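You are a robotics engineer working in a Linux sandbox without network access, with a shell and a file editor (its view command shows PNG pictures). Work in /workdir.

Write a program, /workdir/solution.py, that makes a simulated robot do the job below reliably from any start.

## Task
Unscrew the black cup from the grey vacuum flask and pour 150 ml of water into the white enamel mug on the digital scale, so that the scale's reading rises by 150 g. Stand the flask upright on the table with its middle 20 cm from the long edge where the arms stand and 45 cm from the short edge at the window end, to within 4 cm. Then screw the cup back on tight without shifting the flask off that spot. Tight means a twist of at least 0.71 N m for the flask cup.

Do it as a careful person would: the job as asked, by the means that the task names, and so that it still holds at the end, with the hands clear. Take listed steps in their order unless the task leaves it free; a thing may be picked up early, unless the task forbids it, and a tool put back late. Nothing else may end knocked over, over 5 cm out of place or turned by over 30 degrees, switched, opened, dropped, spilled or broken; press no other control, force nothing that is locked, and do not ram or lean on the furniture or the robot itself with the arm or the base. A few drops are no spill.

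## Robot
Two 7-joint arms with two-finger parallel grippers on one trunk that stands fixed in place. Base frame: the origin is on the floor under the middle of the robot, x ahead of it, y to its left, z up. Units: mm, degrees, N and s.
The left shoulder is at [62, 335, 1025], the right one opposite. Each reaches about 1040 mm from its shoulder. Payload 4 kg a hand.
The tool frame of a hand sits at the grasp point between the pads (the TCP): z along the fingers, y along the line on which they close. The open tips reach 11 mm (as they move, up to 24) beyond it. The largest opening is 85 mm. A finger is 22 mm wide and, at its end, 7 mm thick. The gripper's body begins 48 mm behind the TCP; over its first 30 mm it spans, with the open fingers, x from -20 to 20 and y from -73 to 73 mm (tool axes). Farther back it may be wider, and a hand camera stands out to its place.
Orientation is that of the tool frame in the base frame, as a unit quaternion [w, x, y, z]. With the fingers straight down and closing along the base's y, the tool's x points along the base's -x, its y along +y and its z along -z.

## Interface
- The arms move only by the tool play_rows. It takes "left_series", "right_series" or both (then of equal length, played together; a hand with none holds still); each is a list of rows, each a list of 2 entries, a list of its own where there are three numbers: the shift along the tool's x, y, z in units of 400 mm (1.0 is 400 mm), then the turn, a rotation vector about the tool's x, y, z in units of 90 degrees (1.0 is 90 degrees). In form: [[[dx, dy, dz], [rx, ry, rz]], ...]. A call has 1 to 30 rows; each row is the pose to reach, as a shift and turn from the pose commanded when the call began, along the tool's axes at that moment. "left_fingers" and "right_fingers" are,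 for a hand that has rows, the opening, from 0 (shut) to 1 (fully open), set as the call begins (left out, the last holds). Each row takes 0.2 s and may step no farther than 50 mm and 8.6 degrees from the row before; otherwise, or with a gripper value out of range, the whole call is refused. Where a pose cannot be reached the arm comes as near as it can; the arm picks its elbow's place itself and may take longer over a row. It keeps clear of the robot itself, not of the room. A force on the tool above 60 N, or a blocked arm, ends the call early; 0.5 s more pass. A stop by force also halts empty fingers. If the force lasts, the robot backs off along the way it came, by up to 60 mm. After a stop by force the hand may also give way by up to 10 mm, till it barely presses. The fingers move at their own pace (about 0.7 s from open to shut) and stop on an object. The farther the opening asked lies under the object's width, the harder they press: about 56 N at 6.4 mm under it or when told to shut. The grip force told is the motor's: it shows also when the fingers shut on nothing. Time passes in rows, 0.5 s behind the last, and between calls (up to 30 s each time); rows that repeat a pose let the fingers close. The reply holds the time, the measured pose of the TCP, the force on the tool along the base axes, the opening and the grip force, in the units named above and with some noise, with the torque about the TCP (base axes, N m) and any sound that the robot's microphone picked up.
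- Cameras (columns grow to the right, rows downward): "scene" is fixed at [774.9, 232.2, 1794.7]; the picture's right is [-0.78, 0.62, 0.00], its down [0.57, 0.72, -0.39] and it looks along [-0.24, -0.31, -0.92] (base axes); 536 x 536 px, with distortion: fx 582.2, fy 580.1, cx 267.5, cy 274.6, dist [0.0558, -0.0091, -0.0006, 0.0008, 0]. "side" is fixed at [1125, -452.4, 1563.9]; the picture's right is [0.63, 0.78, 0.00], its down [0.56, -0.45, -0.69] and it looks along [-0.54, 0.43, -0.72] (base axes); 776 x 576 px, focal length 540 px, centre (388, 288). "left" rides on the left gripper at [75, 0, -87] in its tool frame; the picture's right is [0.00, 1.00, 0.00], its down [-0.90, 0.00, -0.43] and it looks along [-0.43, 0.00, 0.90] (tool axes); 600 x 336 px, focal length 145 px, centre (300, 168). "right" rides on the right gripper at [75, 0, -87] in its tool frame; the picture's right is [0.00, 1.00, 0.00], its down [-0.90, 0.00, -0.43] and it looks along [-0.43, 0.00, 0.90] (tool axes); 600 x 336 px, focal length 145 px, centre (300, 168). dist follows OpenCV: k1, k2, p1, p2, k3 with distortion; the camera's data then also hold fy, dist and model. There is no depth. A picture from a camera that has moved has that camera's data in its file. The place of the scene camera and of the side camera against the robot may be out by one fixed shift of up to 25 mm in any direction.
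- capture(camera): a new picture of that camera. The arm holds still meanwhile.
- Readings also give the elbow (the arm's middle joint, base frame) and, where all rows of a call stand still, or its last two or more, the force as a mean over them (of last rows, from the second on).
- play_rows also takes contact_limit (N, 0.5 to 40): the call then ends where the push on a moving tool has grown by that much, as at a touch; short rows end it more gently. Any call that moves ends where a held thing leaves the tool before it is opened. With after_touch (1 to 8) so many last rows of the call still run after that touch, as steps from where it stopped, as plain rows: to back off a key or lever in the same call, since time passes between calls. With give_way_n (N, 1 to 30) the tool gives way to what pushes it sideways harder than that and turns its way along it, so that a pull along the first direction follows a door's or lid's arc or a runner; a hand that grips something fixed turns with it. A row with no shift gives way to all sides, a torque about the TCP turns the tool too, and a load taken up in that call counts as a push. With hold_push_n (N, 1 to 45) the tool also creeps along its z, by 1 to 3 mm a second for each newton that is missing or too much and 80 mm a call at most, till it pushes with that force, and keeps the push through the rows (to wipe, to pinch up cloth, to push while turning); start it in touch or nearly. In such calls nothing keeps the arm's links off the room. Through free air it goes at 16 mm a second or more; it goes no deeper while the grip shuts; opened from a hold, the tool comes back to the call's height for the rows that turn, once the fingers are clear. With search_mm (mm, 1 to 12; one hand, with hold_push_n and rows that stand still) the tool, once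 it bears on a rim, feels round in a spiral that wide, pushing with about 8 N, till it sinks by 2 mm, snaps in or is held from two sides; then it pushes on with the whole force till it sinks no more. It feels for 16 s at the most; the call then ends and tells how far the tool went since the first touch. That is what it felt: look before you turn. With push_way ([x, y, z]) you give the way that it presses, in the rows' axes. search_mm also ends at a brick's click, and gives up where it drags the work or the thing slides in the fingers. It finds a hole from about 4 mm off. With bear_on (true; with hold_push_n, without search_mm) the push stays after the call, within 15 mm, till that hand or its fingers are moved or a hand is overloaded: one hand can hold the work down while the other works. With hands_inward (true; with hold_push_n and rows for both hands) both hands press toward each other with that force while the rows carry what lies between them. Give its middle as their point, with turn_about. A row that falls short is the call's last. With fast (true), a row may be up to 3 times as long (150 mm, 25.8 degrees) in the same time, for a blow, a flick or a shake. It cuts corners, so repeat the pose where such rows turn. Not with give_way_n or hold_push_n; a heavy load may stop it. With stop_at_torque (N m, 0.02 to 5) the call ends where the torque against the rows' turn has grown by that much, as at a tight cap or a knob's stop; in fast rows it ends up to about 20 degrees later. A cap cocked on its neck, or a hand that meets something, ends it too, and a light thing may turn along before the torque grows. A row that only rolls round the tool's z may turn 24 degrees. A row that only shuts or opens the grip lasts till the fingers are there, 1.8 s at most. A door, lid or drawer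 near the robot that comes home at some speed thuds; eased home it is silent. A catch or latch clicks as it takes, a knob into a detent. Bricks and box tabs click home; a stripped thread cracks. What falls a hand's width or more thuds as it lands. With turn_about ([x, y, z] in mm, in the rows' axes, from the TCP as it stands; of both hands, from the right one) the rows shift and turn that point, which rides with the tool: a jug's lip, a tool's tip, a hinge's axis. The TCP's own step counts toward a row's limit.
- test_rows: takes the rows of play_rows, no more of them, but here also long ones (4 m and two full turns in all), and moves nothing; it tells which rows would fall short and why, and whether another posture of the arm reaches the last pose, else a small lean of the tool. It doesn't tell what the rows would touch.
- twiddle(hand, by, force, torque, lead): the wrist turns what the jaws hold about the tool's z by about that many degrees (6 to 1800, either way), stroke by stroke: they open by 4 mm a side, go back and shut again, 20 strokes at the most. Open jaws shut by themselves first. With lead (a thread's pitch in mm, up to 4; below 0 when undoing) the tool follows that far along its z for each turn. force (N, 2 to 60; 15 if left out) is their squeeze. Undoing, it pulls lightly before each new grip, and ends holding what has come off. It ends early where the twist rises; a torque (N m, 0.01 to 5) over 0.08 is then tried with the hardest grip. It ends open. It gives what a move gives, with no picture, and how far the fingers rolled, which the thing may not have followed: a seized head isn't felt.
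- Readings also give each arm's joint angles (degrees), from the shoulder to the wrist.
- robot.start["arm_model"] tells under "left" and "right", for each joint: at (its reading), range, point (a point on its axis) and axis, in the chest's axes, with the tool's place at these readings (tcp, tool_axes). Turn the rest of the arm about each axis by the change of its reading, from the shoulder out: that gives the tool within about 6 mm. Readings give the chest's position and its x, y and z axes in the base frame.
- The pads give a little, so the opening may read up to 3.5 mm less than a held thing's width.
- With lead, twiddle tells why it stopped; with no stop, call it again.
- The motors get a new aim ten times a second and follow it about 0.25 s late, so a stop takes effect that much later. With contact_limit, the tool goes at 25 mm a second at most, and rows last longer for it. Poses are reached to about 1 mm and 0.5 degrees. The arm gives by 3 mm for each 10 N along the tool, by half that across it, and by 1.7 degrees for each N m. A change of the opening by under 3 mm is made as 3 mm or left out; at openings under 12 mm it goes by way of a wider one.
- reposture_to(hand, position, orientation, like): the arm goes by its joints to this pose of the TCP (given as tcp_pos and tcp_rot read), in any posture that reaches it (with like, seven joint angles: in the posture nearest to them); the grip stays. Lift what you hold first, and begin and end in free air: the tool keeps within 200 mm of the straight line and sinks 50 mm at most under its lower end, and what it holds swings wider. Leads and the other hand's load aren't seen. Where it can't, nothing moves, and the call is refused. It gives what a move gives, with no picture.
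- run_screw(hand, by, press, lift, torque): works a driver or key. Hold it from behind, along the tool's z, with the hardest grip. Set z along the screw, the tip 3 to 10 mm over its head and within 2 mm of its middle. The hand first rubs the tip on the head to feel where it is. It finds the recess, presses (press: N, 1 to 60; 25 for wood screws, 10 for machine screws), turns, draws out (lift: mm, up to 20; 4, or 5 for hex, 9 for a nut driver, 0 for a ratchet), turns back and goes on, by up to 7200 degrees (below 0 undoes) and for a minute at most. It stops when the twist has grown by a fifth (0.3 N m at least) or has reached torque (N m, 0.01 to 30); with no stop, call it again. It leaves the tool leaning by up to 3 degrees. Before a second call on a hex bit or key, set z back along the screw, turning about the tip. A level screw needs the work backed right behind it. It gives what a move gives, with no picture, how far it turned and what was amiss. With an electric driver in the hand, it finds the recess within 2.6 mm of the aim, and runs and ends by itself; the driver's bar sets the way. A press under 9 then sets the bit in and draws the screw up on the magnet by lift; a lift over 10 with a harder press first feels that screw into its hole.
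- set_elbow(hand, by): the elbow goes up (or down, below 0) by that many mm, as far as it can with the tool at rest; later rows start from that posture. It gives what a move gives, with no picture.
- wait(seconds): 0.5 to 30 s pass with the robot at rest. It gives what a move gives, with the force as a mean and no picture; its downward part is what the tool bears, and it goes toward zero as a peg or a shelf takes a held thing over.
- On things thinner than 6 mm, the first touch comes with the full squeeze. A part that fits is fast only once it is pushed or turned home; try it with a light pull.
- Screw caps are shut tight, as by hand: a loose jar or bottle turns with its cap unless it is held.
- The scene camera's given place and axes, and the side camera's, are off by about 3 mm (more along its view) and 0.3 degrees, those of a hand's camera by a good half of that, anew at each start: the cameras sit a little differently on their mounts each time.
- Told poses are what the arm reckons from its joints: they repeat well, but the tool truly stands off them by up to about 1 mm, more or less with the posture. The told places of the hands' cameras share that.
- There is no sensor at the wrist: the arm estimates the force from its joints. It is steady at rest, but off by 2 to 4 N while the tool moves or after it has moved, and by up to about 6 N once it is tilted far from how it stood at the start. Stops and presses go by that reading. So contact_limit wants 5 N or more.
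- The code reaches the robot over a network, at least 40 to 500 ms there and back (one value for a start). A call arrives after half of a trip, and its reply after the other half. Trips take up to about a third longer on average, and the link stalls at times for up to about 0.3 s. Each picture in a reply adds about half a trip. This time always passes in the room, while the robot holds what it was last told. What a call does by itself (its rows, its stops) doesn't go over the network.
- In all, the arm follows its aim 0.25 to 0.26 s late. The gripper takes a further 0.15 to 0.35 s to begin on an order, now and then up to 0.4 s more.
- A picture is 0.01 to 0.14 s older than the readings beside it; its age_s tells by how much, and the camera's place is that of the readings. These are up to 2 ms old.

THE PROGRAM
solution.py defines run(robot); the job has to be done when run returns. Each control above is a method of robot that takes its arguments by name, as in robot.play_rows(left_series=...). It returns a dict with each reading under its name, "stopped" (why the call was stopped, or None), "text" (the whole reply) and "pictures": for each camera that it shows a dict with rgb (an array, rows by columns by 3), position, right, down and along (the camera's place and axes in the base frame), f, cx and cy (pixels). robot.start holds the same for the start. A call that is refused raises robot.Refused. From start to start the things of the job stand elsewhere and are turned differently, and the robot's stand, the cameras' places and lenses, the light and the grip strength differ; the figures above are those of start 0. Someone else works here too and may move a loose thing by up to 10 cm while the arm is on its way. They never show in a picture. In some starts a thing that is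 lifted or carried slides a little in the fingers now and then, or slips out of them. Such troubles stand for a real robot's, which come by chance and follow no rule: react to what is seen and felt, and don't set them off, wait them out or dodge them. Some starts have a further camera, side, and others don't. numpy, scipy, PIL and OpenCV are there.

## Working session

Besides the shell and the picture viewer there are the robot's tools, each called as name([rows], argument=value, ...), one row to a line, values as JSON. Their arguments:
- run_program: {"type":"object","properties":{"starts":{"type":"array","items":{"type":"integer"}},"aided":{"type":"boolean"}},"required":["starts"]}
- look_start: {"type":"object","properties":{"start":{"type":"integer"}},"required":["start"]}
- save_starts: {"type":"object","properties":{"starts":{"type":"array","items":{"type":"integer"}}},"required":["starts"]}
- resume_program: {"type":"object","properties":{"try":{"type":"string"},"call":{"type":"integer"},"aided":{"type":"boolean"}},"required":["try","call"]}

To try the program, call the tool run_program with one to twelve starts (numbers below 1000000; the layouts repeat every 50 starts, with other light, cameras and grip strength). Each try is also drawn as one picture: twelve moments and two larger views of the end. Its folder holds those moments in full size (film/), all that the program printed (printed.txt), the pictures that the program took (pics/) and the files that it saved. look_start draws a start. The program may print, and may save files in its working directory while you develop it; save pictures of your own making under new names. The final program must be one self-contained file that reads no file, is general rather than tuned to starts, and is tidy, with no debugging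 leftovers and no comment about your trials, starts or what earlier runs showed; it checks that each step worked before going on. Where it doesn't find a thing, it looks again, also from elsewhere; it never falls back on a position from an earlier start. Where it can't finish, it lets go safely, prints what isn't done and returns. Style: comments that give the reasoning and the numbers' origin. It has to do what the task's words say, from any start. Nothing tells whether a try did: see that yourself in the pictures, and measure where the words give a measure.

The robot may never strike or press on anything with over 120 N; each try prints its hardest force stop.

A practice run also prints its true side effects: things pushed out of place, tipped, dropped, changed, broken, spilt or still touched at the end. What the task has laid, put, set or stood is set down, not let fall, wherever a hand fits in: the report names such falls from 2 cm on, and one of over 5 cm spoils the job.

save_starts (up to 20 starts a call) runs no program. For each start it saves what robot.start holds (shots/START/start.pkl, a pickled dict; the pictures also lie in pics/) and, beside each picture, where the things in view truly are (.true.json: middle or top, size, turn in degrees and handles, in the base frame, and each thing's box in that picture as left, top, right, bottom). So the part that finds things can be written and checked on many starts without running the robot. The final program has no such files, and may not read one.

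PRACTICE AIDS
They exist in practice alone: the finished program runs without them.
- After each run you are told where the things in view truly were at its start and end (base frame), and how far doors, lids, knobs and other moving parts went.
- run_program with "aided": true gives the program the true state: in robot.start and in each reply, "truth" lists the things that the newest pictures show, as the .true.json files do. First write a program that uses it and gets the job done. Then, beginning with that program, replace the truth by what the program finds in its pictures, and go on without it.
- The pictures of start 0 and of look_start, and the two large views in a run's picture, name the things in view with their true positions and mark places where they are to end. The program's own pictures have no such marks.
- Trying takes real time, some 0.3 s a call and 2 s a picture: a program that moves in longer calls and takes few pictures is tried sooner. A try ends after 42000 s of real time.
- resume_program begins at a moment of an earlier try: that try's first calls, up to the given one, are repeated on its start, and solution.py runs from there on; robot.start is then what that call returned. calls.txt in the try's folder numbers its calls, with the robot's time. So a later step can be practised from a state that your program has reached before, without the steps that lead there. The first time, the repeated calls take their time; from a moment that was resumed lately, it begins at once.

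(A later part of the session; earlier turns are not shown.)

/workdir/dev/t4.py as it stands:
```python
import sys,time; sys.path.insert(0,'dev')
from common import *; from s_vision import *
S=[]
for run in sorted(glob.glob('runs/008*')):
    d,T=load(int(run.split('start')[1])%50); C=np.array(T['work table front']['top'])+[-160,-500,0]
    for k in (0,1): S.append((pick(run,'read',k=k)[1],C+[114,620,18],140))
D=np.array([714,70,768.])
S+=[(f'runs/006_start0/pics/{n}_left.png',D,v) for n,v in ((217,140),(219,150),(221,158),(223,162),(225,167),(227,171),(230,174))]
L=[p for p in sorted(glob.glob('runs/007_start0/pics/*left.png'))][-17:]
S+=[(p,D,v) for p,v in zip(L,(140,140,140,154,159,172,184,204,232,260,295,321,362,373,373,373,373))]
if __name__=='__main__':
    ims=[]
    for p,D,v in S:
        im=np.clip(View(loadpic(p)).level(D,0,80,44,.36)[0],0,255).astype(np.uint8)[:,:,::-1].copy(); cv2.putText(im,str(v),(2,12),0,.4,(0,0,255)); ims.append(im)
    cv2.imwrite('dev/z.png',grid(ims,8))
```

```bash
cd /workdir; ls; ls dev; cat dev/p1.py
```

```text
dev
pics
runs
shots
solution.py
start0
am.py
base0.py
build.py
common.py
e1.py
e2.py
e3.py
e4.py
e5.py
e6.py
e7.py
e8.py
glyphs.txt
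k2.py
k3.py
k4.py
kin.py
learn.py
main.py
ov.png
ov.py
p1.py
s_vision.py
t1.py
t2.py
t3.py
t4.py
t5.py
tile.py
tl.py
z.png
z2.png
"""Open the vacuum flask, pour 150 g into the mug on the scale, stand the flask on its spot and shut it.

The spot is out of reach from above, so both hands work from the side: the right one holds the flask,
the left one turns the cup in strokes and keeps it while its camera reads the scale.
Everything is found with the hand cameras, whose places are known ten times better than the fixed ones'.
Units are mm, degrees, s, g and N m. Headings count from the base's x towards its y.
"""
import cv2
import numpy as np
from scipy.spatial.transform import Rotation

AHEAD, LEFT, UP = np.eye(3)

# From the task.
GRAMS = 150
SPOT = (200, 450)           # from the long edge and from the short edge at the window
TIGHT = 0.71

# From the robot's description.
RIGHT_SHOULDER = np.array([62.0, -335.0, 1025.0])
CAMERA_MOUNT = np.array([75.0, 0.0, -87.0])
HAND_LENGTH = 309           # wrist centre to TCP, by the arm model

# Sizes of the things, measured in the hand cameras' pictures.
TABLE_TOP = 750.0
SCALE_TOP = TABLE_TOP + 18
MUG_RIM = SCALE_TOP + 80
BODY_RADIUS, NECK_RADIUS = 38.0, 27.5
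SHOULDER_HEIGHT, FLASK_HEIGHT = 191.5, 253.0
CUP_SEAT, CUP_HEIGHT = 199.0, 66.0      # the shut cup's rim above the flask's foot; the cup's own height
THREAD_PITCH = 4.0

# How the things are handled.
FLASK_GRIP = 115            # above the foot: at the centre of mass, and the wrist passes over small things
CUP_GRIP = 30               # above the cup's rim: clear of the other hand's camera
CUP_PITCH = 10              # the left hand dips this much, for the same reason
HOLD_HEADING = 45           # the right hand comes from the right and leaves room for ...
STROKE = (-60, 0)           # ... the left one to swing between these headings
WORK_PLACE = (120, 420)     # near the spot, but well within both arms' reach
CARRY_HEIGHT = 22           # clears the table, yet a flask that slips lands upright


class Trouble(Exception):
    """A step did not work."""


# ---------------------------------------------------------------------------------------------- geometry

def unit(vector):
    return vector / np.linalg.norm(vector, axis=-1, keepdims=True)


def towards(heading):
    return np.array([np.cos(np.radians(heading)), np.sin(np.radians(heading)), 0.0])


def heading_of(vector):
    return np.degrees(np.arctan2(vector[1], vector[0]))


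def apart(a, b):
    """The distance as seen from above."""
    return np.linalg.norm((a - b)[..., :2], axis=-1)


def at_height(point, height):
    return np.array([point[0], point[1], height])


def side_axes(heading, pitch=0.0, roll=0.0):
    """Tool axes (as columns) of a hand that points along heading, dipped by pitch, with its camera on top."""
    level = np.column_stack([UP, towards(heading - 90), towards(heading)])
    return level @ Rotation.from_euler("YZ", [-pitch, roll], degrees=True).as_matrix()


def turn_between(a, b):
    """The smallest rotation that takes the unit vector a to b."""
    return Rotation.from_quat([*np.cross(a, b), 1 + a @ b]).as_matrix()


def lattice(origin, *spans):
    """A grid of points round origin; each span is (direction, from, to, step)."""
    points = np.array([origin], float)
    for way, low, high, step in spans:
        points = (points[:, None] + np.arange(low, high + step / 2, step)[:, None] * way).reshape(-1, 3)
    return points


# ------------------------------------------------------------------------------------------------ seeing

class View:
    """One picture of a hand camera, with its geometry."""

    # The left half of the hand's own outline in its picture, for openings of 70 to 85 mm.
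    OWN_HAND = np.array([(55, 336), (138, 236), (203, 222), (210, 198), (236, 183), (254, 190),
                         (260, 226), (246, 232), (250, 256)])

    def __init__(self, picture, eye):
        self.rgb = np.asarray(picture["rgb"], np.float32)
        self.eye = eye
        self.axes = np.array([picture[k] for k in ("right", "down", "along")], float)
        self.focal = picture["f"]
        self.centre = np.array([picture["cx"], picture["cy"]]) - 0.5
        self.clear = np.zeros(self.rgb.shape[:2], np.uint8)
        self.clear[3:-3, 3:-3] = 1
        mirrored = self.OWN_HAND[::-1] * (-1, 1) + (self.rgb.shape[1], 0)
        cv2.fillPoly(self.clear, [np.vstack([self.OWN_HAND, mirrored]).astype(np.int32)], 0)
        # Brightness and two colour differences: the grey flask differs from the wall mostly in tint.
        mix = np.float32([[1 / 3, 1 / 3, 1 / 3], [0.8, 0, -0.8], [-0.4, 0.8, -0.4]])
        self.tones = cv2.GaussianBlur(cv2.transform(self.rgb, mix), (0, 0), 0.8)

    def pixels(self, points):
        local = (points - self.eye) @ self.axes.T
        return self.centre + self.focal * local[..., :2] / np.maximum(local[..., 2:], 1.0)

    def grain(self, point):
        """Millimetres to a pixel at that point."""
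        return max((point - self.eye) @ self.axes[2], 60) / self.focal

    def level(self, middle, heading, width, depth, grain):
        """The level plane through middle, seen from above with heading upward, and which of it is in sight."""
        right, down = np.meshgrid(*(np.arange(grain / 2, size, grain) - size / 2 for size in (width, depth)))
        pixels = self.pixels(middle + right[..., None] * towards(heading - 90) - down[..., None] * towards(heading))
        return sample(self.rgb, pixels), nearest(self.clear, pixels) > 0

    def edge_field(self):
        """Each pixel's edge direction as a doubled angle, of length near 1 above the grain (3 levels a pixel)."""
        dx, dy = (cv2.Sobel(self.tones, cv2.CV_32F, *order) / 8 for order in ((1, 0), (0, 1)))
        return ((dx + 1j * dy) ** 2).sum(2) / ((dx * dx + dy * dy).sum(2) + 3 ** 2)


def nearest(image, pixels):
    column = np.clip(np.rint(pixels[..., 0]), 0, image.shape[1] - 1).astype(int)
    row = np.clip(np.rint(pixels[..., 1]), 0, image.shape[0] - 1).astype(int)
    return image[row, column]


def sample(image, pixels):
    return cv2.remap(image, pixels.astype(np.float32), None, cv2.INTER_CUBIC, borderMode=cv2.BORDER_REPLICATE)


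class Shape:
    """A turned solid, found by laying its outline on the edges in pictures. Its pose is a foot and an axis.

    profile lists (height, radius, shade) from the foot up. The shade is that of the wall above the point:
    1 darker than anything behind it, -1 lighter, 0 either, None left out of the outline.
    bands lists (height, radius, shade) of rings where the colour changes: 1 dark above, -1 dark below.
    """

    def __init__(self, profile, bands=()):
        walls, rings, slopes = [], [], [-np.pi / 2]
        turns = np.radians(np.arange(5, 360, 10))
        for (h0, r0, shade), (h1, r1, _) in zip(profile, profile[1:]):
            slopes.append(np.arctan2(r0 - r1, h1 - h0))
            count = max(1, round(np.hypot(h1 - h0, 2 * (r1 - r0)) / 4))
            if shade is not None:
                walls += [(h0 + t * (h1 - h0), r0 + t * (r1 - r0), side, slopes[-1], shade)
                          for t in (np.arange(count) + 0.5) / count for side in (-1, 1)]
        slopes.append(np.pi / 2)
        for (h, r, shade), below, above in zip(profile, slopes, slopes[1:]):
            if shade is not None and above > below + 0.2:
                rings += [(h, r, turn, below, above, shade, False) for turn in turns]
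        for h, r, shade in bands:
            rings += [(h, r, turn, 0, 0, shade, True) for turn in turns if np.cos(turn) > 0]
        self.walls, self.rings = np.array(walls).T, np.array(rings).T

    def outline(self, view, feet, axes):
        """For each pose the outline's pixels, their outward normals and which are in sight; and their shades."""
        foot, axis = np.broadcast_arrays(np.atleast_2d(feet)[:, None], np.atleast_2d(axes)[:, None])
        eye_height = ((view.eye - foot) * axis).sum(-1)
        across = view.eye - foot - eye_height[..., None] * axis
        distance, front = np.linalg.norm(across, axis=-1), unit(across)
        flank = np.cross(axis, front)

        # A wall's outline runs where the line of sight grazes it.
        h, r, side, slope, wall_shades = self.walls
        cosine = (r - np.tan(slope) * (eye_height - h)) / distance
        turn = side * np.arccos(np.clip(cosine, -1, 1))
        radial = np.cos(turn)[..., None] * front + np.sin(turn)[..., None] * flank
        points = [foot + h[:, None] * axis + r[:, None] * radial]
        ways = [side[:, None] * (np.cos(slope)[:, None] * axis - np.sin(slope)[:, None] * radial)]
        shown = [np.abs(cosine) < 0.95]

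        # A corner's ring is outline where just one of its two faces looks at the camera.
        h, r, turn, below, above, ring_shades, band = self.rings
        lower, upper = (np.cos(s) * (distance * np.cos(turn) - r) + np.sin(s) * (eye_height - h) > 0
                        for s in (below, above))
        radial = np.cos(turn)[:, None] * front + np.sin(turn)[:, None] * flank
        points.append(foot + h[:, None] * axis + r[:, None] * radial)
        ways.append(np.cross(axis, radial) * np.where(upper, 1, -1)[..., None])
        shown.append(np.where(band > 0, upper, lower != upper))

        points, ways, shown = (np.concatenate(parts, 1) for parts in (points, ways, shown))
        pixels = view.pixels(points)
        normals = unit(view.pixels(points + 0.1 * ways) - pixels + 1e-9)[..., ::-1] * (-1, 1)
        return pixels, normals, shown & (nearest(view.clear, pixels) > 0), np.r_[wall_shades, ring_shades]

    def scores(self, views, feet, axes):
        """How well each pose's outline lies along edges, from about 0 (by chance) towards 1."""
        feet, axes = np.broadcast_arrays(np.atleast_2d(feet), axes)
        total, count = np.zeros((2, len(feet)))
        for view in views:
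            field = view.edge_field()
            for part in (slice(i, i + 1000) for i in range(0, len(feet), 1000)):
                pixels, normals, shown, shades = self.outline(view, feet[part], axes[part])
                match = (nearest(field, pixels) * (normals[..., 0] - 1j * normals[..., 1]) ** 2).real
                outer, inner = (nearest(view.tones[..., 0], pixels + k * normals) for k in (1.2, -1.2))
                total[part] += (np.where(shades * (outer - inner) < 0, -np.abs(match) / 2, match) * shown).sum(1)
                count[part] += shown.sum(1)
        return total / (count + 15 * len(views))     # a pose that is barely in sight cannot score high

    def fit(self, views, foot, axis, shifts, leans, pivot):
        """Draws the outline onto the nearest edges, by weighted least squares. Returns foot, axis and score.

        shifts and leans are the ways in which the place and the axis may change, each as long as it is
        uncertain. The solid leans about the height pivot.
        """
        shifts, leans = np.reshape(shifts, (-1, 3)), np.reshape(leans, (-1, 3))
        size = len(shifts) + len(leans)

        def pose(x):
            leant = unit(axis + x[..., len(shifts):] @ leans)
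            return foot + x[..., :len(shifts)] @ shifts + pivot * (axis - leant), leant

        x = np.zeros(size)
        for reach in (4, 3, 2.5, 2, 2, 2):
            matrix, vector = np.eye(size), -x
            for view in views:
                nudged = x + np.vstack([np.zeros(size), 0.01 * np.eye(size)])
                pixels, normals, shown, shades = self.outline(view, *pose(nudged))
                if shown[0].any():
                    pixels, normals, shades = pixels[:, shown[0]], normals[0, shown[0]], shades[shown[0]]
                    jacobian = ((pixels[1:] - pixels[0]) * normals).sum(-1) / 0.01
                    offsets, weights = nearest_edges(view, pixels[0], normals, shades, reach)
                    matrix = matrix + (jacobian * weights) @ jacobian.T
                    vector = vector + (jacobian * weights) @ offsets
            x = x + np.linalg.solve(matrix, vector)
        return (*pose(x), self.scores(views, *pose(x))[0])

    def find(self, views, feet, axes=UP, shifts=(20 * AHEAD, 20 * LEFT), leans=(), pivot=0.0):
        """Refines the four best of the poses given and returns the winner's foot, axis and score."""
        feet, axes = np.broadcast_arrays(feet, axes)
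        best = np.argsort(-self.scores(views, feet, axes))[:4]
        return max((self.fit(views, feet[i], axes[i], shifts, leans, pivot) for i in best), key=lambda fit: fit[2])

    def find_held(self, view, foot, axis, pivot, closing):
        """Finds a thing that may have slid and swivelled between pads that close along closing."""
        forward = unit(np.cross(axis, closing))
        freedom = ((8 * axis, 2 * closing, 8 * forward), (0.1 * forward, 0.01 * closing), pivot)
        step = 2 * view.grain(foot + pivot * axis)
        middles = lattice(foot + pivot * axis, (axis, -30, 8, 2 * step), (forward, -12, 12, 2 * step))
        axes = unit(lattice(axis, (forward, -0.2, 0.2, 0.05)))
        feet = (middles[:, None] - pivot * axes).reshape(-1, 3)
        foot, axis, _ = self.find([view], feet, np.tile(axes, (len(middles), 1)), *freedom)
        # The long sides fit at any height, so the height gets a finer search of its own.
        return self.find([view], lattice(foot, (axis, -40, 40, step / 2)), axis, *freedom)


def nearest_edges(view, pixels, normals, shades, reach):
    """For each outline point, how many pixels along its normal the likeliest edge lies, and a weight for it."""
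    steps = np.arange(-reach - 1, reach + 1.1, 0.5)
    line = pixels[:, None] + steps[:, None] * normals[:, None]
    along = (normals[:, ::-1] * (-1, 1))[:, None]
    tones = sum(sample(view.tones, line + k * along) for k in (-1.2, 0, 1.2)) / 3
    change = tones[:, 2:] - tones[:, :-2]
    strength = np.linalg.norm(change, axis=-1) * (shades[:, None] * change[..., 0] >= 0)
    before, here, after = strength[:, :-2], strength[:, 1:-1], strength[:, 2:]
    peak = (here > before) & (here >= after)
    offsets = steps[2:-2] + peak * 0.25 * (after - before) / np.maximum(2 * here - before - after, 1e-6)
    weights = peak * here ** 2 / (here ** 2 + 5 ** 2) / (1 + (3 * offsets / reach) ** 2)
    best = (np.arange(len(pixels)), (weights * np.sqrt(here)).argmax(1))
    return offsets[best], weights[best]


BODY_PROFILE = [(0, 37.5, 1), (9, BODY_RADIUS, 0), (SHOULDER_HEIGHT, BODY_RADIUS, 0)]
CUP_PROFILE = [(0, 37.3, 1), (8, 37, 1), (58, 33.6, 1), (63.5, 31.6, 1), (CUP_HEIGHT, 27, 1)]
FOOT_RING = (9, BODY_RADIUS, -1)
SHUT_FLASK = Shape(BODY_PROFILE + [(196, 30, None)] + [(CUP_SEAT + h, r, shade) for h, r, shade in CUP_PROFILE],
                   [FOOT_RING])
OPEN_FLASK = Shape(BODY_PROFILE + [(197, NECK_RADIUS, 0), (FLASK_HEIGHT, NECK_RADIUS, 0)], [FOOT_RING])
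CUP = Shape(CUP_PROFILE)
MUG = Shape([(0, 37.5, -1), (35, 39, 0), (76, 41, None), (78.5, 44, 1), (80.5, 42.5, 1)], [(76, 42, 1)])


def find_table_edge(views, headings, middle, length, depth):
    """A point on an edge of the table, the heading from it into the table, and a score up to 1.

    Lines near middle are tried: the pale top is brighter than the floor all along the edge.
    """
    best = (None, None, 0.0)
    for heading in headings:
        total = count = 0
        for view in views:
            plane, seen = view.level(middle, heading, length, depth, 3)
            light = np.log(np.maximum(plane[..., 1:].mean(2), 20))
            step = np.minimum(light[:-8], light[3:-5]) - np.maximum(light[5:-3], light[8:])
            seen = seen[:-8] & seen[8:]
            total, count = total + (np.tanh(step / 0.25) * seen).sum(1), count + seen.sum(1)
        score = total / (count + 30)
        row = score.argmax()
        if score[row] > best[2]:
            best = (middle + (depth / 2 - 3 * (row + 4.5)) * towards(heading), heading, score[row])
    return best


def find_green_patch(views, middle, size):
    """The place on the scale's level that looks most like the pale green display, and by how much."""
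    total = count = 0
    for view in views:
        plane, seen = view.level(middle, 0, size, size, 4)
        green = (plane[..., 1] - (plane[..., 0] + plane[..., 2]) / 2) / (plane.mean(2) + 30)
        # Strongly coloured things, such as tubs, are left out with their blurred borders.
        gaudy = cv2.blur(np.ptp(plane, axis=2) / (plane.max(2) + 30), (3, 3)) > 0.22
        seen &= cv2.dilate(gaudy.astype(np.uint8), np.ones((7, 7))) == 0
        patch = cv2.GaussianBlur(green, (0, 0), 2)
        around = np.median([np.roll(patch, (rows, columns), (0, 1))
                            for rows in (-9, 0, 9) for columns in (-9, 0, 9)], axis=0)
        total, count = total + (patch - around) * seen, count + seen
    score = total / (count + 0.5)
    row, column = np.unravel_index(score.argmax(), score.shape)
    return middle + (size / 2 - 4 * row - 2) * AHEAD + (size / 2 - 4 * column - 2) * LEFT, score.max()


class Display:
    """Reads the scale's three figures by matching them with pictures of its type."""

    # Ink of 0 to 9 and g as they look on the display, 11 by 17 mm each, one character to a square millimetre.
    TYPE = """
@GLYPHS@
    """
    CELLS = ((0, 0), (0, 22), (0, 45))      # where the figures begin (row, column), in half millimetres
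    UNIT_CELL = (8, 79)                     # and the g

    def __init__(self, middle, heading):
        self.middle, self.heading = middle, heading
        ink = np.float32([[int(c) for c in line.replace(".", "0")] for line in self.TYPE.split()])
        self.sharp = [cv2.resize(glyph, None, fx=2, fy=2) for glyph in np.hsplit(ink, 11)]
        self.blur = 1.5

    def match(self, view, heading, blur, leeway):
        """The worst correlation among the characters, the number they spell and the display's middle."""
        light = view.level(self.middle, heading, 52 + 2 * leeway, 22 + 2 * leeway, 0.5)[0].mean(2)
        # Dividing by the background takes out glare and shadows.
        ink = -light / (cv2.GaussianBlur(cv2.dilate(light, np.ones((11, 11))), (0, 0), 4) + 5)
        fits = np.array([cv2.matchTemplate(ink, cv2.GaussianBlur(glyph, (0, 0), blur, borderType=cv2.BORDER_CONSTANT),
                                           cv2.TM_CCOEFF_NORMED) for glyph in self.sharp])
        rows, columns = np.subtract(fits.shape[1:], self.UNIT_CELL)
        figures = np.array([fits[:10, r:r + rows, c:c + columns] for r, c in self.CELLS])
        total = figures.max(1).sum(0) + fits[10, -rows:, -columns:]
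        row, column = np.unravel_index(total.argmax(), total.shape)
        found = figures[:, :, row, column]
        shift = ((rows - 1) / 2 - row) * towards(heading) + (column - (columns - 1) / 2) * towards(heading - 90)
        return found.max(1).min(), int(found.argmax(1) @ (100, 10, 1)), self.middle + shift / 2

    def lock_on(self, view):
        """Settles the display's exact place and heading, and the camera's blur. Tells whether it is legible."""
        heading = max(self.heading + np.arange(-30, 31, 3), key=lambda h: self.match(view, h, self.blur, 25)[0])
        quality, _, middle = self.match(view, heading, self.blur, 25)
        if quality > 0.7:
            self.middle = middle
            self.heading = max(heading + np.arange(-3, 4), key=lambda h: self.match(view, h, self.blur, 4)[0])
            self.blur = max((1.0, 1.5, 2.0, 2.5, 3.0), key=lambda b: self.match(view, self.heading, b, 4)[0])
        return self.match(view, self.heading, self.blur, 4)[0] > 0.85

    def read(self, view):
        """Grams, or None. A clear figure correlates by over 0.9; below 0.72 it could be another one."""
        quality, grams, _ = self.match(view, self.heading, self.blur, 4)
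        return grams if quality > 0.72 else None
```

```bash
cd /workdir; cat dev/build.py; cat dev/base0.py; cat dev/e5.py
```

```text
import sys,os
s=open('dev/p1.py').read().replace('@GLYPHS@',open('dev/glyphs.txt').read())
if os.path.exists('dev/p2.py'): s+=open('dev/p2.py').read()
open('dev/main.py','w').write(s)
if len(sys.argv)>1 and sys.argv[1]!='final': s+='\n\n'+f'MODE={sys.argv[1]!r}\n'+open('dev/debug.py').read()
if len(sys.argv)>1: open('solution.py','w').write(s)
import time, pickle
np.set_printoptions(precision=2,suppress=True,linewidth=200)
Z=np.array([0,0,1.])
class Rig:
    def __init__(s,robot):
        s.robot=robot; s.r=robot.start; s.n=0
        s.model={h:Model(robot.start,h) for h in('left','right')} if 'arm_model' in robot.start else None
        s.cmd={h:s.pose(h) for h in('left','right')}
    def pose(s,h):
        q=s.r[h+'_tcp_rot']; return np.array(s.r[h+'_tcp_pos'],float),Rot.from_quat([*q[1:],q[0]]).as_matrix()
    def log(s,tag,h):
        r=s.r; p,R=s.pose(h); pc,Rc=s.cmd[h]
        snd=[l for l in r['text'].split('\n') if not l.startswith(('left_','right_','time','chest','left joints','right joints'))]
        P(f"{s.n:3d} t={r['time']:.1f} {tag} {h} p={p} dp={p-pc} dr={np.degrees(Rot.from_matrix(R@Rc.T).as_rotvec())} F={r[h+'_ft_force']} T={r[h+'_ft_torque']} o={r[h+'_opening']} g={r[h+'_gripper_force']} {snd or str()}")
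    def call(s,name,**k):
        s.r=getattr(s.robot,name)(**k); s.n+=1; return s.r
    def cap(s,cam):
        r=s.robot.capture(camera=cam); s.n+=1; s.last=r
        return r['pictures'][cam]
    def truth(s,cam='side'):
        s.cap(cam); T={t['name']:t for t in s.last['truth']}
        for n,t in T.items():
            if n in('vacuum flask','flask cup','enamel mug'): P("     ",n,{k:v for k,v in t.items() if k not in('name','box','size')})
        return T
    def repost(s,h,p,R):
        q,e=s.model[h].ik(p,R,[20,50,0,70,0,-30,0],pref=0)
        s.call('reposture_to',hand=h,position=list(map(float,p)),orientation=np.roll(Rot.from_matrix(R).as_quat(),1).tolist(),like=q.tolist())
        s.cmd[h]=(np.array(p,float),R); s.log('repost',h); P(q,s.r[h+'_joint angles'])
    def rows(s,h,poses,fingers=None,tag='',**k):
        for i in range(0,len(poses),30):
            p0,R0=s.cmd[h]; part=poses[i:i+30]
            ser=[[(R0.T@(p-p0)/400).tolist(),(Rot.from_matrix(R0.T@R).as_rotvec()/(np.pi/2)).tolist()] for p,R in part]
            kw={h+'_series':ser}; kw.update(k)
            if fingers is not None: kw[h+'_fingers']=fingers
            s.call('play_rows',**kw); s.cmd[h]=part[-1]; s.log(tag,h)
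            if s.r['stopped']: s.cmd[h]=s.pose(h); break
        return s.r
    def move(s,h,p,R=None,step=30,turn=6,**k):
        p0,R0=s.cmd[h]; R=R0 if R is None else R; p=np.array(p,float)
        w=Rot.from_matrix(R0.T@R).as_rotvec()
        n=max(1,int(np.ceil(max(np.linalg.norm(p-p0)/step,np.degrees(np.linalg.norm(w))/turn))))
        return s.rows(h,[(p0+(p-p0)*t,R0@rv(w*t)) for t in np.arange(1,n+1)/n],**k)
    def grip(s,h,f): return s.rows(h,[s.cmd[h]],fingers=f,tag='grip')
def P(*a):
    with open('log.txt','a') as f: print(*a,file=f)
import json
def pour_pose(M,th,az=5,s=-6,grip=120):
    R=side_axes(az,0,-th); t=np.radians(th); d=np.array([-np.sin(np.radians(az)),np.cos(np.radians(az)),0])
    zl=max(750+25+253*np.cos(t)+9*np.sin(t),848+12+max(0,70/np.tan(max(t,1.0))))
    back=s+max(0,60-th)/60*150
    lip=np.r_[M,zl]-back*d
    return lip-(253-grip)*R[:,0]+29*R[:,1],R
def run(robot):
    g=Rig(robot); K={t['name']:t for t in robot.start['truth']}; t0=time.time()
    def see(cam,tag):
        g.cap(cam); T={t['name']:t for t in g.last['truth'] if t['name'] in('vacuum flask','flask cup','enamel mug','digital scale')}; K.update(T)
        with open('meta.jsonl','a') as f: f.write(json.dumps(dict(cam=cam,tag=tag,truth=T,**{k:g.r[k] for k in g.r if k.endswith(('tcp_pos','tcp_rot','opening'))}))+'\n')
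        P('   SEE',tag,f'wall {time.time()-t0:.0f}',*[f"{n[-5:]} {t['centre']} y{t['yaw']:.0f} t{t['tilt']};" for n,t in T.items() if 'flask' in n])
    xy=lambda n:np.array(K[n]['centre'][:2])
    C=np.array(K['work table front']['top'][:2])+[-160,-500]
    g.repost('right',[520,-400,1120],side_axes(10,55)); g.repost('left',[520,150,1120],side_axes(-20,55))
    see('right','survey'); see('left','survey')
    R=side_axes(45,0)
    for back,up in ((170,80),(75,0),(35,0),(0,0)):
        for k in range(3):
            F=xy('vacuum flask'); p=np.r_[F,870]
            g.move('right',p-back*R[:,2]+up*Z,R,step=30 if back>50 else 15,tag=f'pre{back}'); see('right',f'pre{back}')
            if np.linalg.norm(xy('vacuum flask')-F)<3: break
            P('MOVED',back,xy('vacuum flask')-F)
            if back<100: g.move('right',p-200*R[:,2]); g.move('right',np.r_[xy('vacuum flask'),870]-130*R[:,2])
    g.grip('right',0); see('right','gripped')
    def stand(W):
        g.move('right',np.r_[W,895],R,step=15,tag='carry'); see('right','carried')
        g.move('right',np.r_[W,864],step=4,tag='down'); see('right','down')
        g.grip('right',1); see('right','stood'); g.move('right',np.r_[xy('vacuum flask'),870]); g.grip('right',0); see('right','gripped')
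    g.move('right',p+25*Z,step=8,tag='lift'); see('right','lifted'); stand(C+[130,420])
    c=np.r_[xy('vacuum flask'),982]; L=side_axes(-60,10)
    g.move('left',c-150*L[:,2]+60*Z,L,tag='far'); see('left','cup150')
    g.move('left',c-70*L[:,2],tag='pre'); see('left','cup70')
    g.move('left',c,step=15,tag='in'); see('left','cup0')
    for i in range(12):
        g.grip('left',0)
        if i==0: g.log('   ','right')
        g.move('left',c+1.5*Z,side_axes(0,10),turn=6,tag='turn'); c=c+.67*Z
        if i==0: g.log('   ','right'); see('right','turned')
        if i>=3:
            d0=g.pose('left')[0][2]-g.pose('right')[0][2]
            g.move('left',c+7*Z,step=3,tag='pull'); d1=g.pose('left')[0][2]-g.pose('right')[0][2]; P('   STROKE',i,d1-d0)
            if d1-d0>3.5: break
            g.move('left',c)
        g.grip('left',1); g.move('left',c,L,turn=8,tag='back')
    else: return
    see('left','free'); see('right','free')
    g.move('left',c+75*Z,step=8,tag='up'); see('left','off')
    M=xy('enamel mug'); D=np.r_[C+[114,620],768]
    g.move('left',D+[-40,110,290],side_axes(-40,10),tag='aside')
    g.move('left',D+[-40,110,130],side_axes(-40,25),tag='mugview'); see('left','mugview')
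    L=side_axes(-65,52); g.move('left',D+[-36,77,170]-L@[75,0,-87],L,tag='read'); see('left','read')
    g.move('right',g.cmd['right'][0]+25*Z,step=8,tag='lift'); see('right','lifted')
    g.move('right',*pour_pose(M,0),step=15,turn=5,tag='carry')
    g.rows('right',[pour_pose(M,t) for t in range(4,49,4)],tag='tilt'); see('right','tilted'); see('left','read')
    g.call('wait',seconds=10); see('right','tilted')
    g.rows('right',[pour_pose(M,t) for t in range(44,-1,-4)],tag='untilt')
    stand(C+[200,450])
    g.move('left',D+[-40,110,130],side_axes(-40,25)); g.move('left',D+[-40,110,290],side_axes(-40,10),tag='aside'); see('left','aside')
    c=np.r_[xy('vacuum flask'),986]; L=side_axes(0,10)
    g.move('left',c+75*Z,L,tag='over'); see('left','over')
    off=np.array(K['flask cup']['centre'])-g.pose('left')[0]; P('   OFF',off)
    if np.linalg.norm(off)>25: return
    if np.linalg.norm(off)<1.5: off*=0
    for dz in (40,15,-5):
        g.move('left',c+dz*Z-off,step=4,tag=f'seat{dz}'); see('right',f'seat{dz}')
    g.log('   ','right')
    for i in range(14):
        if i: g.grip('left',0); g.log('   ','right')
        T0=g.r['right_ft_torque'][2]
        r=g.move('left',c-4*Z,side_axes(-60,10),turn=6,tag='turn',stop_at_torque=.6); g.log('   ','right'); see('right','screw'); c=c-.67*Z
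        done=False
        while T0-g.r['right_ft_torque'][2]>.4 or r['stopped']:
            p,Rl=g.cmd['left']; az=np.degrees(np.arctan2(Rl[1,2],Rl[0,2]))
            if T0-g.r['right_ft_torque'][2]>1.2: done=True; break
            if az<-60: break
            g.move('left',p,side_axes(az-4,10),tag='more'); g.log('   ','right'); see('right','screw')
        g.grip('left',1)
        if done: break
        g.move('left',np.r_[c[:2],K['flask cup']['centre'][2]],L,turn=8,tag='back')
    p,Rl=g.cmd['left']; g.move('left',p-130*Rl[:,2]+20*Z); see('right','tight'); see('left','tight')
    g.grip('right',1); g.move('right',g.cmd['right'][0]-130*R[:,2]); see('right','end')
```

```bash
cd /workdir; cat dev/common.py; cat dev/t5.py; cat dev/kin.py; cat dev/e8.py
```

```text
import pickle, json, numpy as np, cv2, glob, os
def load(s):
    d=pickle.load(open(f'/workdir/shots/{s}/start.pkl','rb'))
    T={}
    for f in glob.glob(f'/workdir/shots/{s}/pics/*.true.json'):
        for t in json.load(open(f))['things']: T[t['name']]=t
    return d,T
def starts(): return sorted(int(x) for x in os.listdir('/workdir/shots'))
def proj(c,P):
    P=np.asarray(P,float)-np.asarray(c['position'])
    z=P@np.asarray(c['along']); x=P@np.asarray(c['right'])/z; y=P@np.asarray(c['down'])/z
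    if 'dist' in c:
        k1,k2,p1,p2,k3=c['dist']; r=x*x+y*y; g=1+k1*r+k2*r*r+k3*r**3
        x,y=x*g+2*p1*x*y+p2*(r+2*x*x), y*g+p1*(r+2*y*y)+2*p2*x*y
    return np.stack([c['cx']+c['f']*x,c['cy']+c.get('fy',c['f'])*y],-1)
def loadpic(path):
    c=json.load(open(path.replace('.png','.json')))
    for k in('position','right','down','along'): c[k]=np.array(c[k],float)
    c['rgb']=cv2.imread(path)[:,:,::-1].copy(); return c
def flat(c,mid,w,h,res=0.5):
    "view on the level plane through mid; right = -y, down = -x"
    u,v=np.meshgrid((np.arange(int(w/res))+.5)*res-w/2,(np.arange(int(h/res))+.5)*res-h/2)
    px=proj(c,np.stack([mid[0]-v,mid[1]-u,0*u+mid[2]],-1)).astype(np.float32)
    return cv2.remap(c['rgb'],px[...,0],px[...,1],cv2.INTER_CUBIC)
def grid(ims,cols):
    ims=list(ims)
    while len(ims)%cols: ims.append(ims[0]*0)
    return np.vstack([np.hstack(ims[i:i+cols]) for i in range(0,len(ims),cols)])
def frames(run):
    "list of (meta, path) of a run's captures"
    ps=[p for p in sorted(glob.glob(f'{run}/pics/*.png'),key=lambda p:int(os.path.basename(p).split('_')[0])) if not os.path.basename(p).startswith('000')]
    ms=[json.loads(l) for l in open(f'{run}/meta.jsonl')]
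    return list(zip(ms,ps))
def pick(run,tag,cam=None,k=0):
    L=[(m,p) for m,p in frames(run) if m['tag']==tag and (cam is None or m['cam']==cam)]
    return L[k]
def overlay(view,items,box=None,k=3):
    im=np.clip(view.rgb,0,255).astype(np.uint8); im=(255*(im/255)**.75).astype(np.uint8)
    P=[it[0].outline(view,it[1],it[2]) for it in items]
    if box is None:
        c=P[0][0][0][P[0][2][0]]; c=(c.min(0)+c.max(0))/2 if len(c) else np.array([300,168]); w=600/k; box=(int(np.clip(c[0]-w*.375,0,600-w*.75)),int(np.clip(c[1]-w/2,0,max(0,336-w))),int(w*.75),int(w))
    x,y,w,h=box; im=cv2.resize(np.ascontiguousarray(im[y:y+h,x:x+w]),None,fx=k,fy=k,interpolation=cv2.INTER_CUBIC)
    for px,n,sh,dk in P:
        for p,nn,d in zip(px[0][sh[0]],n[0][sh[0]],dk[sh[0]]):
            a=(p-[x,y]+.5)*k-.5; cv2.circle(im,tuple(np.rint(a).astype(int).tolist()),1,(255,0,0),-1)
            if d: cv2.line(im,tuple(np.rint(a+nn*d*3).astype(int).tolist()),tuple(np.rint(a+nn*d*6).astype(int).tolist()),(0,255,0))
    return cv2.resize(im,(450,600))[:,:,::-1]
import sys,time; sys.path.insert(0,'dev')
from t4 import S
from common import *; from main import *
np.set_printoptions(precision=1,suppress=True,linewidth=200)
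def tool(m,h):
    q=m[h+'_tcp_rot']; return np.array(m[h+'_tcp_pos']),Rotation.from_quat([*q[1:],q[0]]).as_matrix()
def view(m,p):
    P,R=tool(m,m['cam']); return View(loadpic(p),P+R@CAMERA_MOUNT)
if __name__=='__main__':
  o=[]
  for p,D,n in S:
    c=loadpic(p); v=View(c,c['position'])
    if n==140: d=Display(D+[5,-7,0],0); ok=d.lock_on(v); o.append(f'[{d.heading},{d.blur}{"" if ok else "!!"}]')
    q,g,_=d.match(v,d.heading,d.blur,4); o.append(f"{q:.2f}{'' if g==n else f' {g}!={n}'}")
  print(*o)
  for run in sorted(glob.glob('runs/010*')):
    d,T=load(int(run.split('start')[1])%50); C=np.array(T['work table front']['top'])+[-160,-500,0]
    V=[view(*pick(run,'ready',c)) for c in('right','left')]
    p,h,s=find_table_edge(V,np.arange(-10,11),np.array([650,0,750.]),900,600); p2,h2,s2=find_table_edge(V[:1],[h+90],p+[350,-550,0],700,700)
    g,gs=find_green_patch(V,at_height(C+[300,600,0],768),800)
    f,a,q=MUG.find(V,lattice(g,(AHEAD,-160,160,4),(LEFT,-160,160,4)))
    f2,a,q2=SHUT_FLASK.find(V,lattice(C,(AHEAD,0,500,6),(LEFT,50,800,6)))
    print(run[5:],f'{p[0]-C[0]:.0f} {h} {s:.2f} | {p2[1]-C[1]:.0f} {s2:.2f}',g-C-[114,620,18],f'{gs:.3f}',f-C-[218,621,18],f'{q:.2f}',f2[:2]-T['vacuum flask']['centre'][:2],f'{q2:.2f}')
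  for run in sorted(glob.glob('runs/008*')):
    o=[];t=time.time()
    for m,p in frames(run)[:24]:
        if m['tag'] in('lifted','tilted') and 'vacuum flask' in m['truth']:
            P,R=tool(m,'right'); sh=OPEN_FLASK if o else SHUT_FLASK
            f,a,q=sh.find_held(view(m,p),P-120*R[:,0],R[:,0],120,R[:,1]); o.append(f"{R.T@(f+126.5*a-m['truth']['vacuum flask']['centre'])} {np.degrees(np.arccos(a[2]))-m['truth']['vacuum flask']['tilt']:.0f} {q:.2f}")
        if m['tag'] in('off','over') and 'flask cup' in m['truth']:
            P,R=tool(m,'left'); f,a,q=CUP.find_held(view(m,p),P-33*UP,UP,33,R[:,1]); o.append(f"C{R.T@(f+33*a-m['truth']['flask cup']['centre'])} {np.degrees(np.arccos(a[2])):.0f}/{m['truth']['flask cup']['tilt']} {q:.2f}")
    print(run[14:],f'{time.time()-t:.1f}s',*o)
import numpy as np
from scipy.spatial.transform import Rotation as Rot
def rv(v):
    t=np.linalg.norm(v)
    if t<1e-12: return np.eye(3)
    k=v/t; K=np.array([[0,-k[2],k[1]],[k[2],0,-k[0]],[-k[1],k[0],0]])
    return np.eye(3)+np.sin(t)*K+(1-np.cos(t))*K@K
def side_axes(az,pitch=0.,roll=0.):
    a,p=np.radians([az,pitch])
    z=np.array([np.cos(a)*np.cos(p),np.sin(a)*np.cos(p),-np.sin(p)])
    y=np.array([np.sin(a),-np.cos(a),0]); x=np.cross(y,z)
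    return np.stack([x,y,z],1)@rv(np.array([0,0,np.radians(roll)]))
class Model:
    def __init__(s,start,hand):
        m=start['arm_model'][hand]; C=np.array(start['chest axes']).T; o=np.array(start['chest position'])
        s.at=np.array(m['at']); s.ax=np.array(m['axis'])@C.T; s.ax/=np.linalg.norm(s.ax,axis=1)[:,None]; s.pt=np.array(m['point'])@C.T+o
        s.rng=np.array(m['range']); s.tcp=C@m['tcp']+o; s.R=C@np.array(m['tool_axes']).T
    def fk(s,q):
        R=np.eye(3); t=np.zeros(3); A=[];P=[]
        for i in range(7):
            A.append(R@s.ax[i]); P.append(R@s.pt[i]+t)
            r=rv(s.ax[i]*np.radians(q[i]-s.at[i])); t=t+R@(s.pt[i]-r@s.pt[i]); R=R@r
        return R@s.tcp+t,R@s.R,np.array(A),np.array(P)
    def ik(s,p,R,q0,pref=None,n=80):
        q=np.array(q0,float)
        for it in range(n):
            p1,R1,A,P=s.fk(q)
            e=np.r_[(p-p1)/300,Rot.from_matrix(R@R1.T).as_rotvec()]
            J=np.vstack([np.cross(A,p1-P).T/300,A.T])
            Ji=J.T@np.linalg.inv(J@J.T+1e-3*np.eye(6))
            dq=Ji@e
            if pref is not None and it<n-15:
                g=np.zeros(7); g[2]=np.radians(pref-q[2])*.3
                dq+=(np.eye(7)-Ji@J)@g
            elif np.linalg.norm(e)<1e-4: break
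            dq*=min(1,.3/max(np.abs(dq).max(),1e-9))
            q=np.clip(q+np.degrees(dq),s.rng[:,0]+2,s.rng[:,1]-2)
        return q,np.linalg.norm(e)*300
def run(robot):
    print('arm_model' in robot.start)
    g=Rig(robot); g.model={h:Model(START,h) for h in('left','right')}
    def J(tag): print(tag,g.r['time'],g.r['right_joint angles'],g.r['right_elbow'],g.pose('right')[0]-g.cmd['right'][0],g.r['right_ft_force'][2],[l for l in g.r['text'].split('\n') if not l.startswith(('left','right_','time','chest','right joints'))])
    g.move('right',g.cmd['right'][0],side_axes(-10)); J('az')
    for by in (50,50,-50,50):
        try: g.call('set_elbow',hand='right',by=by); J(f'el{by}')
        except robot.Refused as e: print(e)
    p,R=g.cmd['right']
    for j3 in (5,20):
        q,e=g.model['right'].ik(p,R,g.r['right_joint angles'],pref=j3)
        g.call('reposture_to',hand='right',position=list(map(float,p)),orientation=np.roll(Rot.from_matrix(R).as_quat(),1).tolist(),like=q.tolist()); J(f'rp{j3}')
    g.call('set_elbow',hand='right',by=1040-g.r['right_elbow'][2]); J('down')
    if g.r['right_joint angles'][2]<0: return
    M=np.array([918,105.])
    g.move('right',*pour_pose(M,0,-10),step=15); J('p0')
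    g.rows('right',[pour_pose(M,t,-10) for t in range(4,53,4)]); J('p52')
    g.call('set_elbow',hand='right',by=1030-g.r['right_elbow'][2]); J('down')
    for a in (60,72,84,96,104): g.rows('right',[pour_pose(M,t,-10) for t in range(a-8,a+1,4)]); J(f'p{a}')
    for k in range(1,5):
        g.move('right',g.cmd['right'][0]+[15,0,0],step=5); J(f'out{k*15}')
        if g.pose('right')[0][2]-g.cmd['right'][0][2]<-3: break
```

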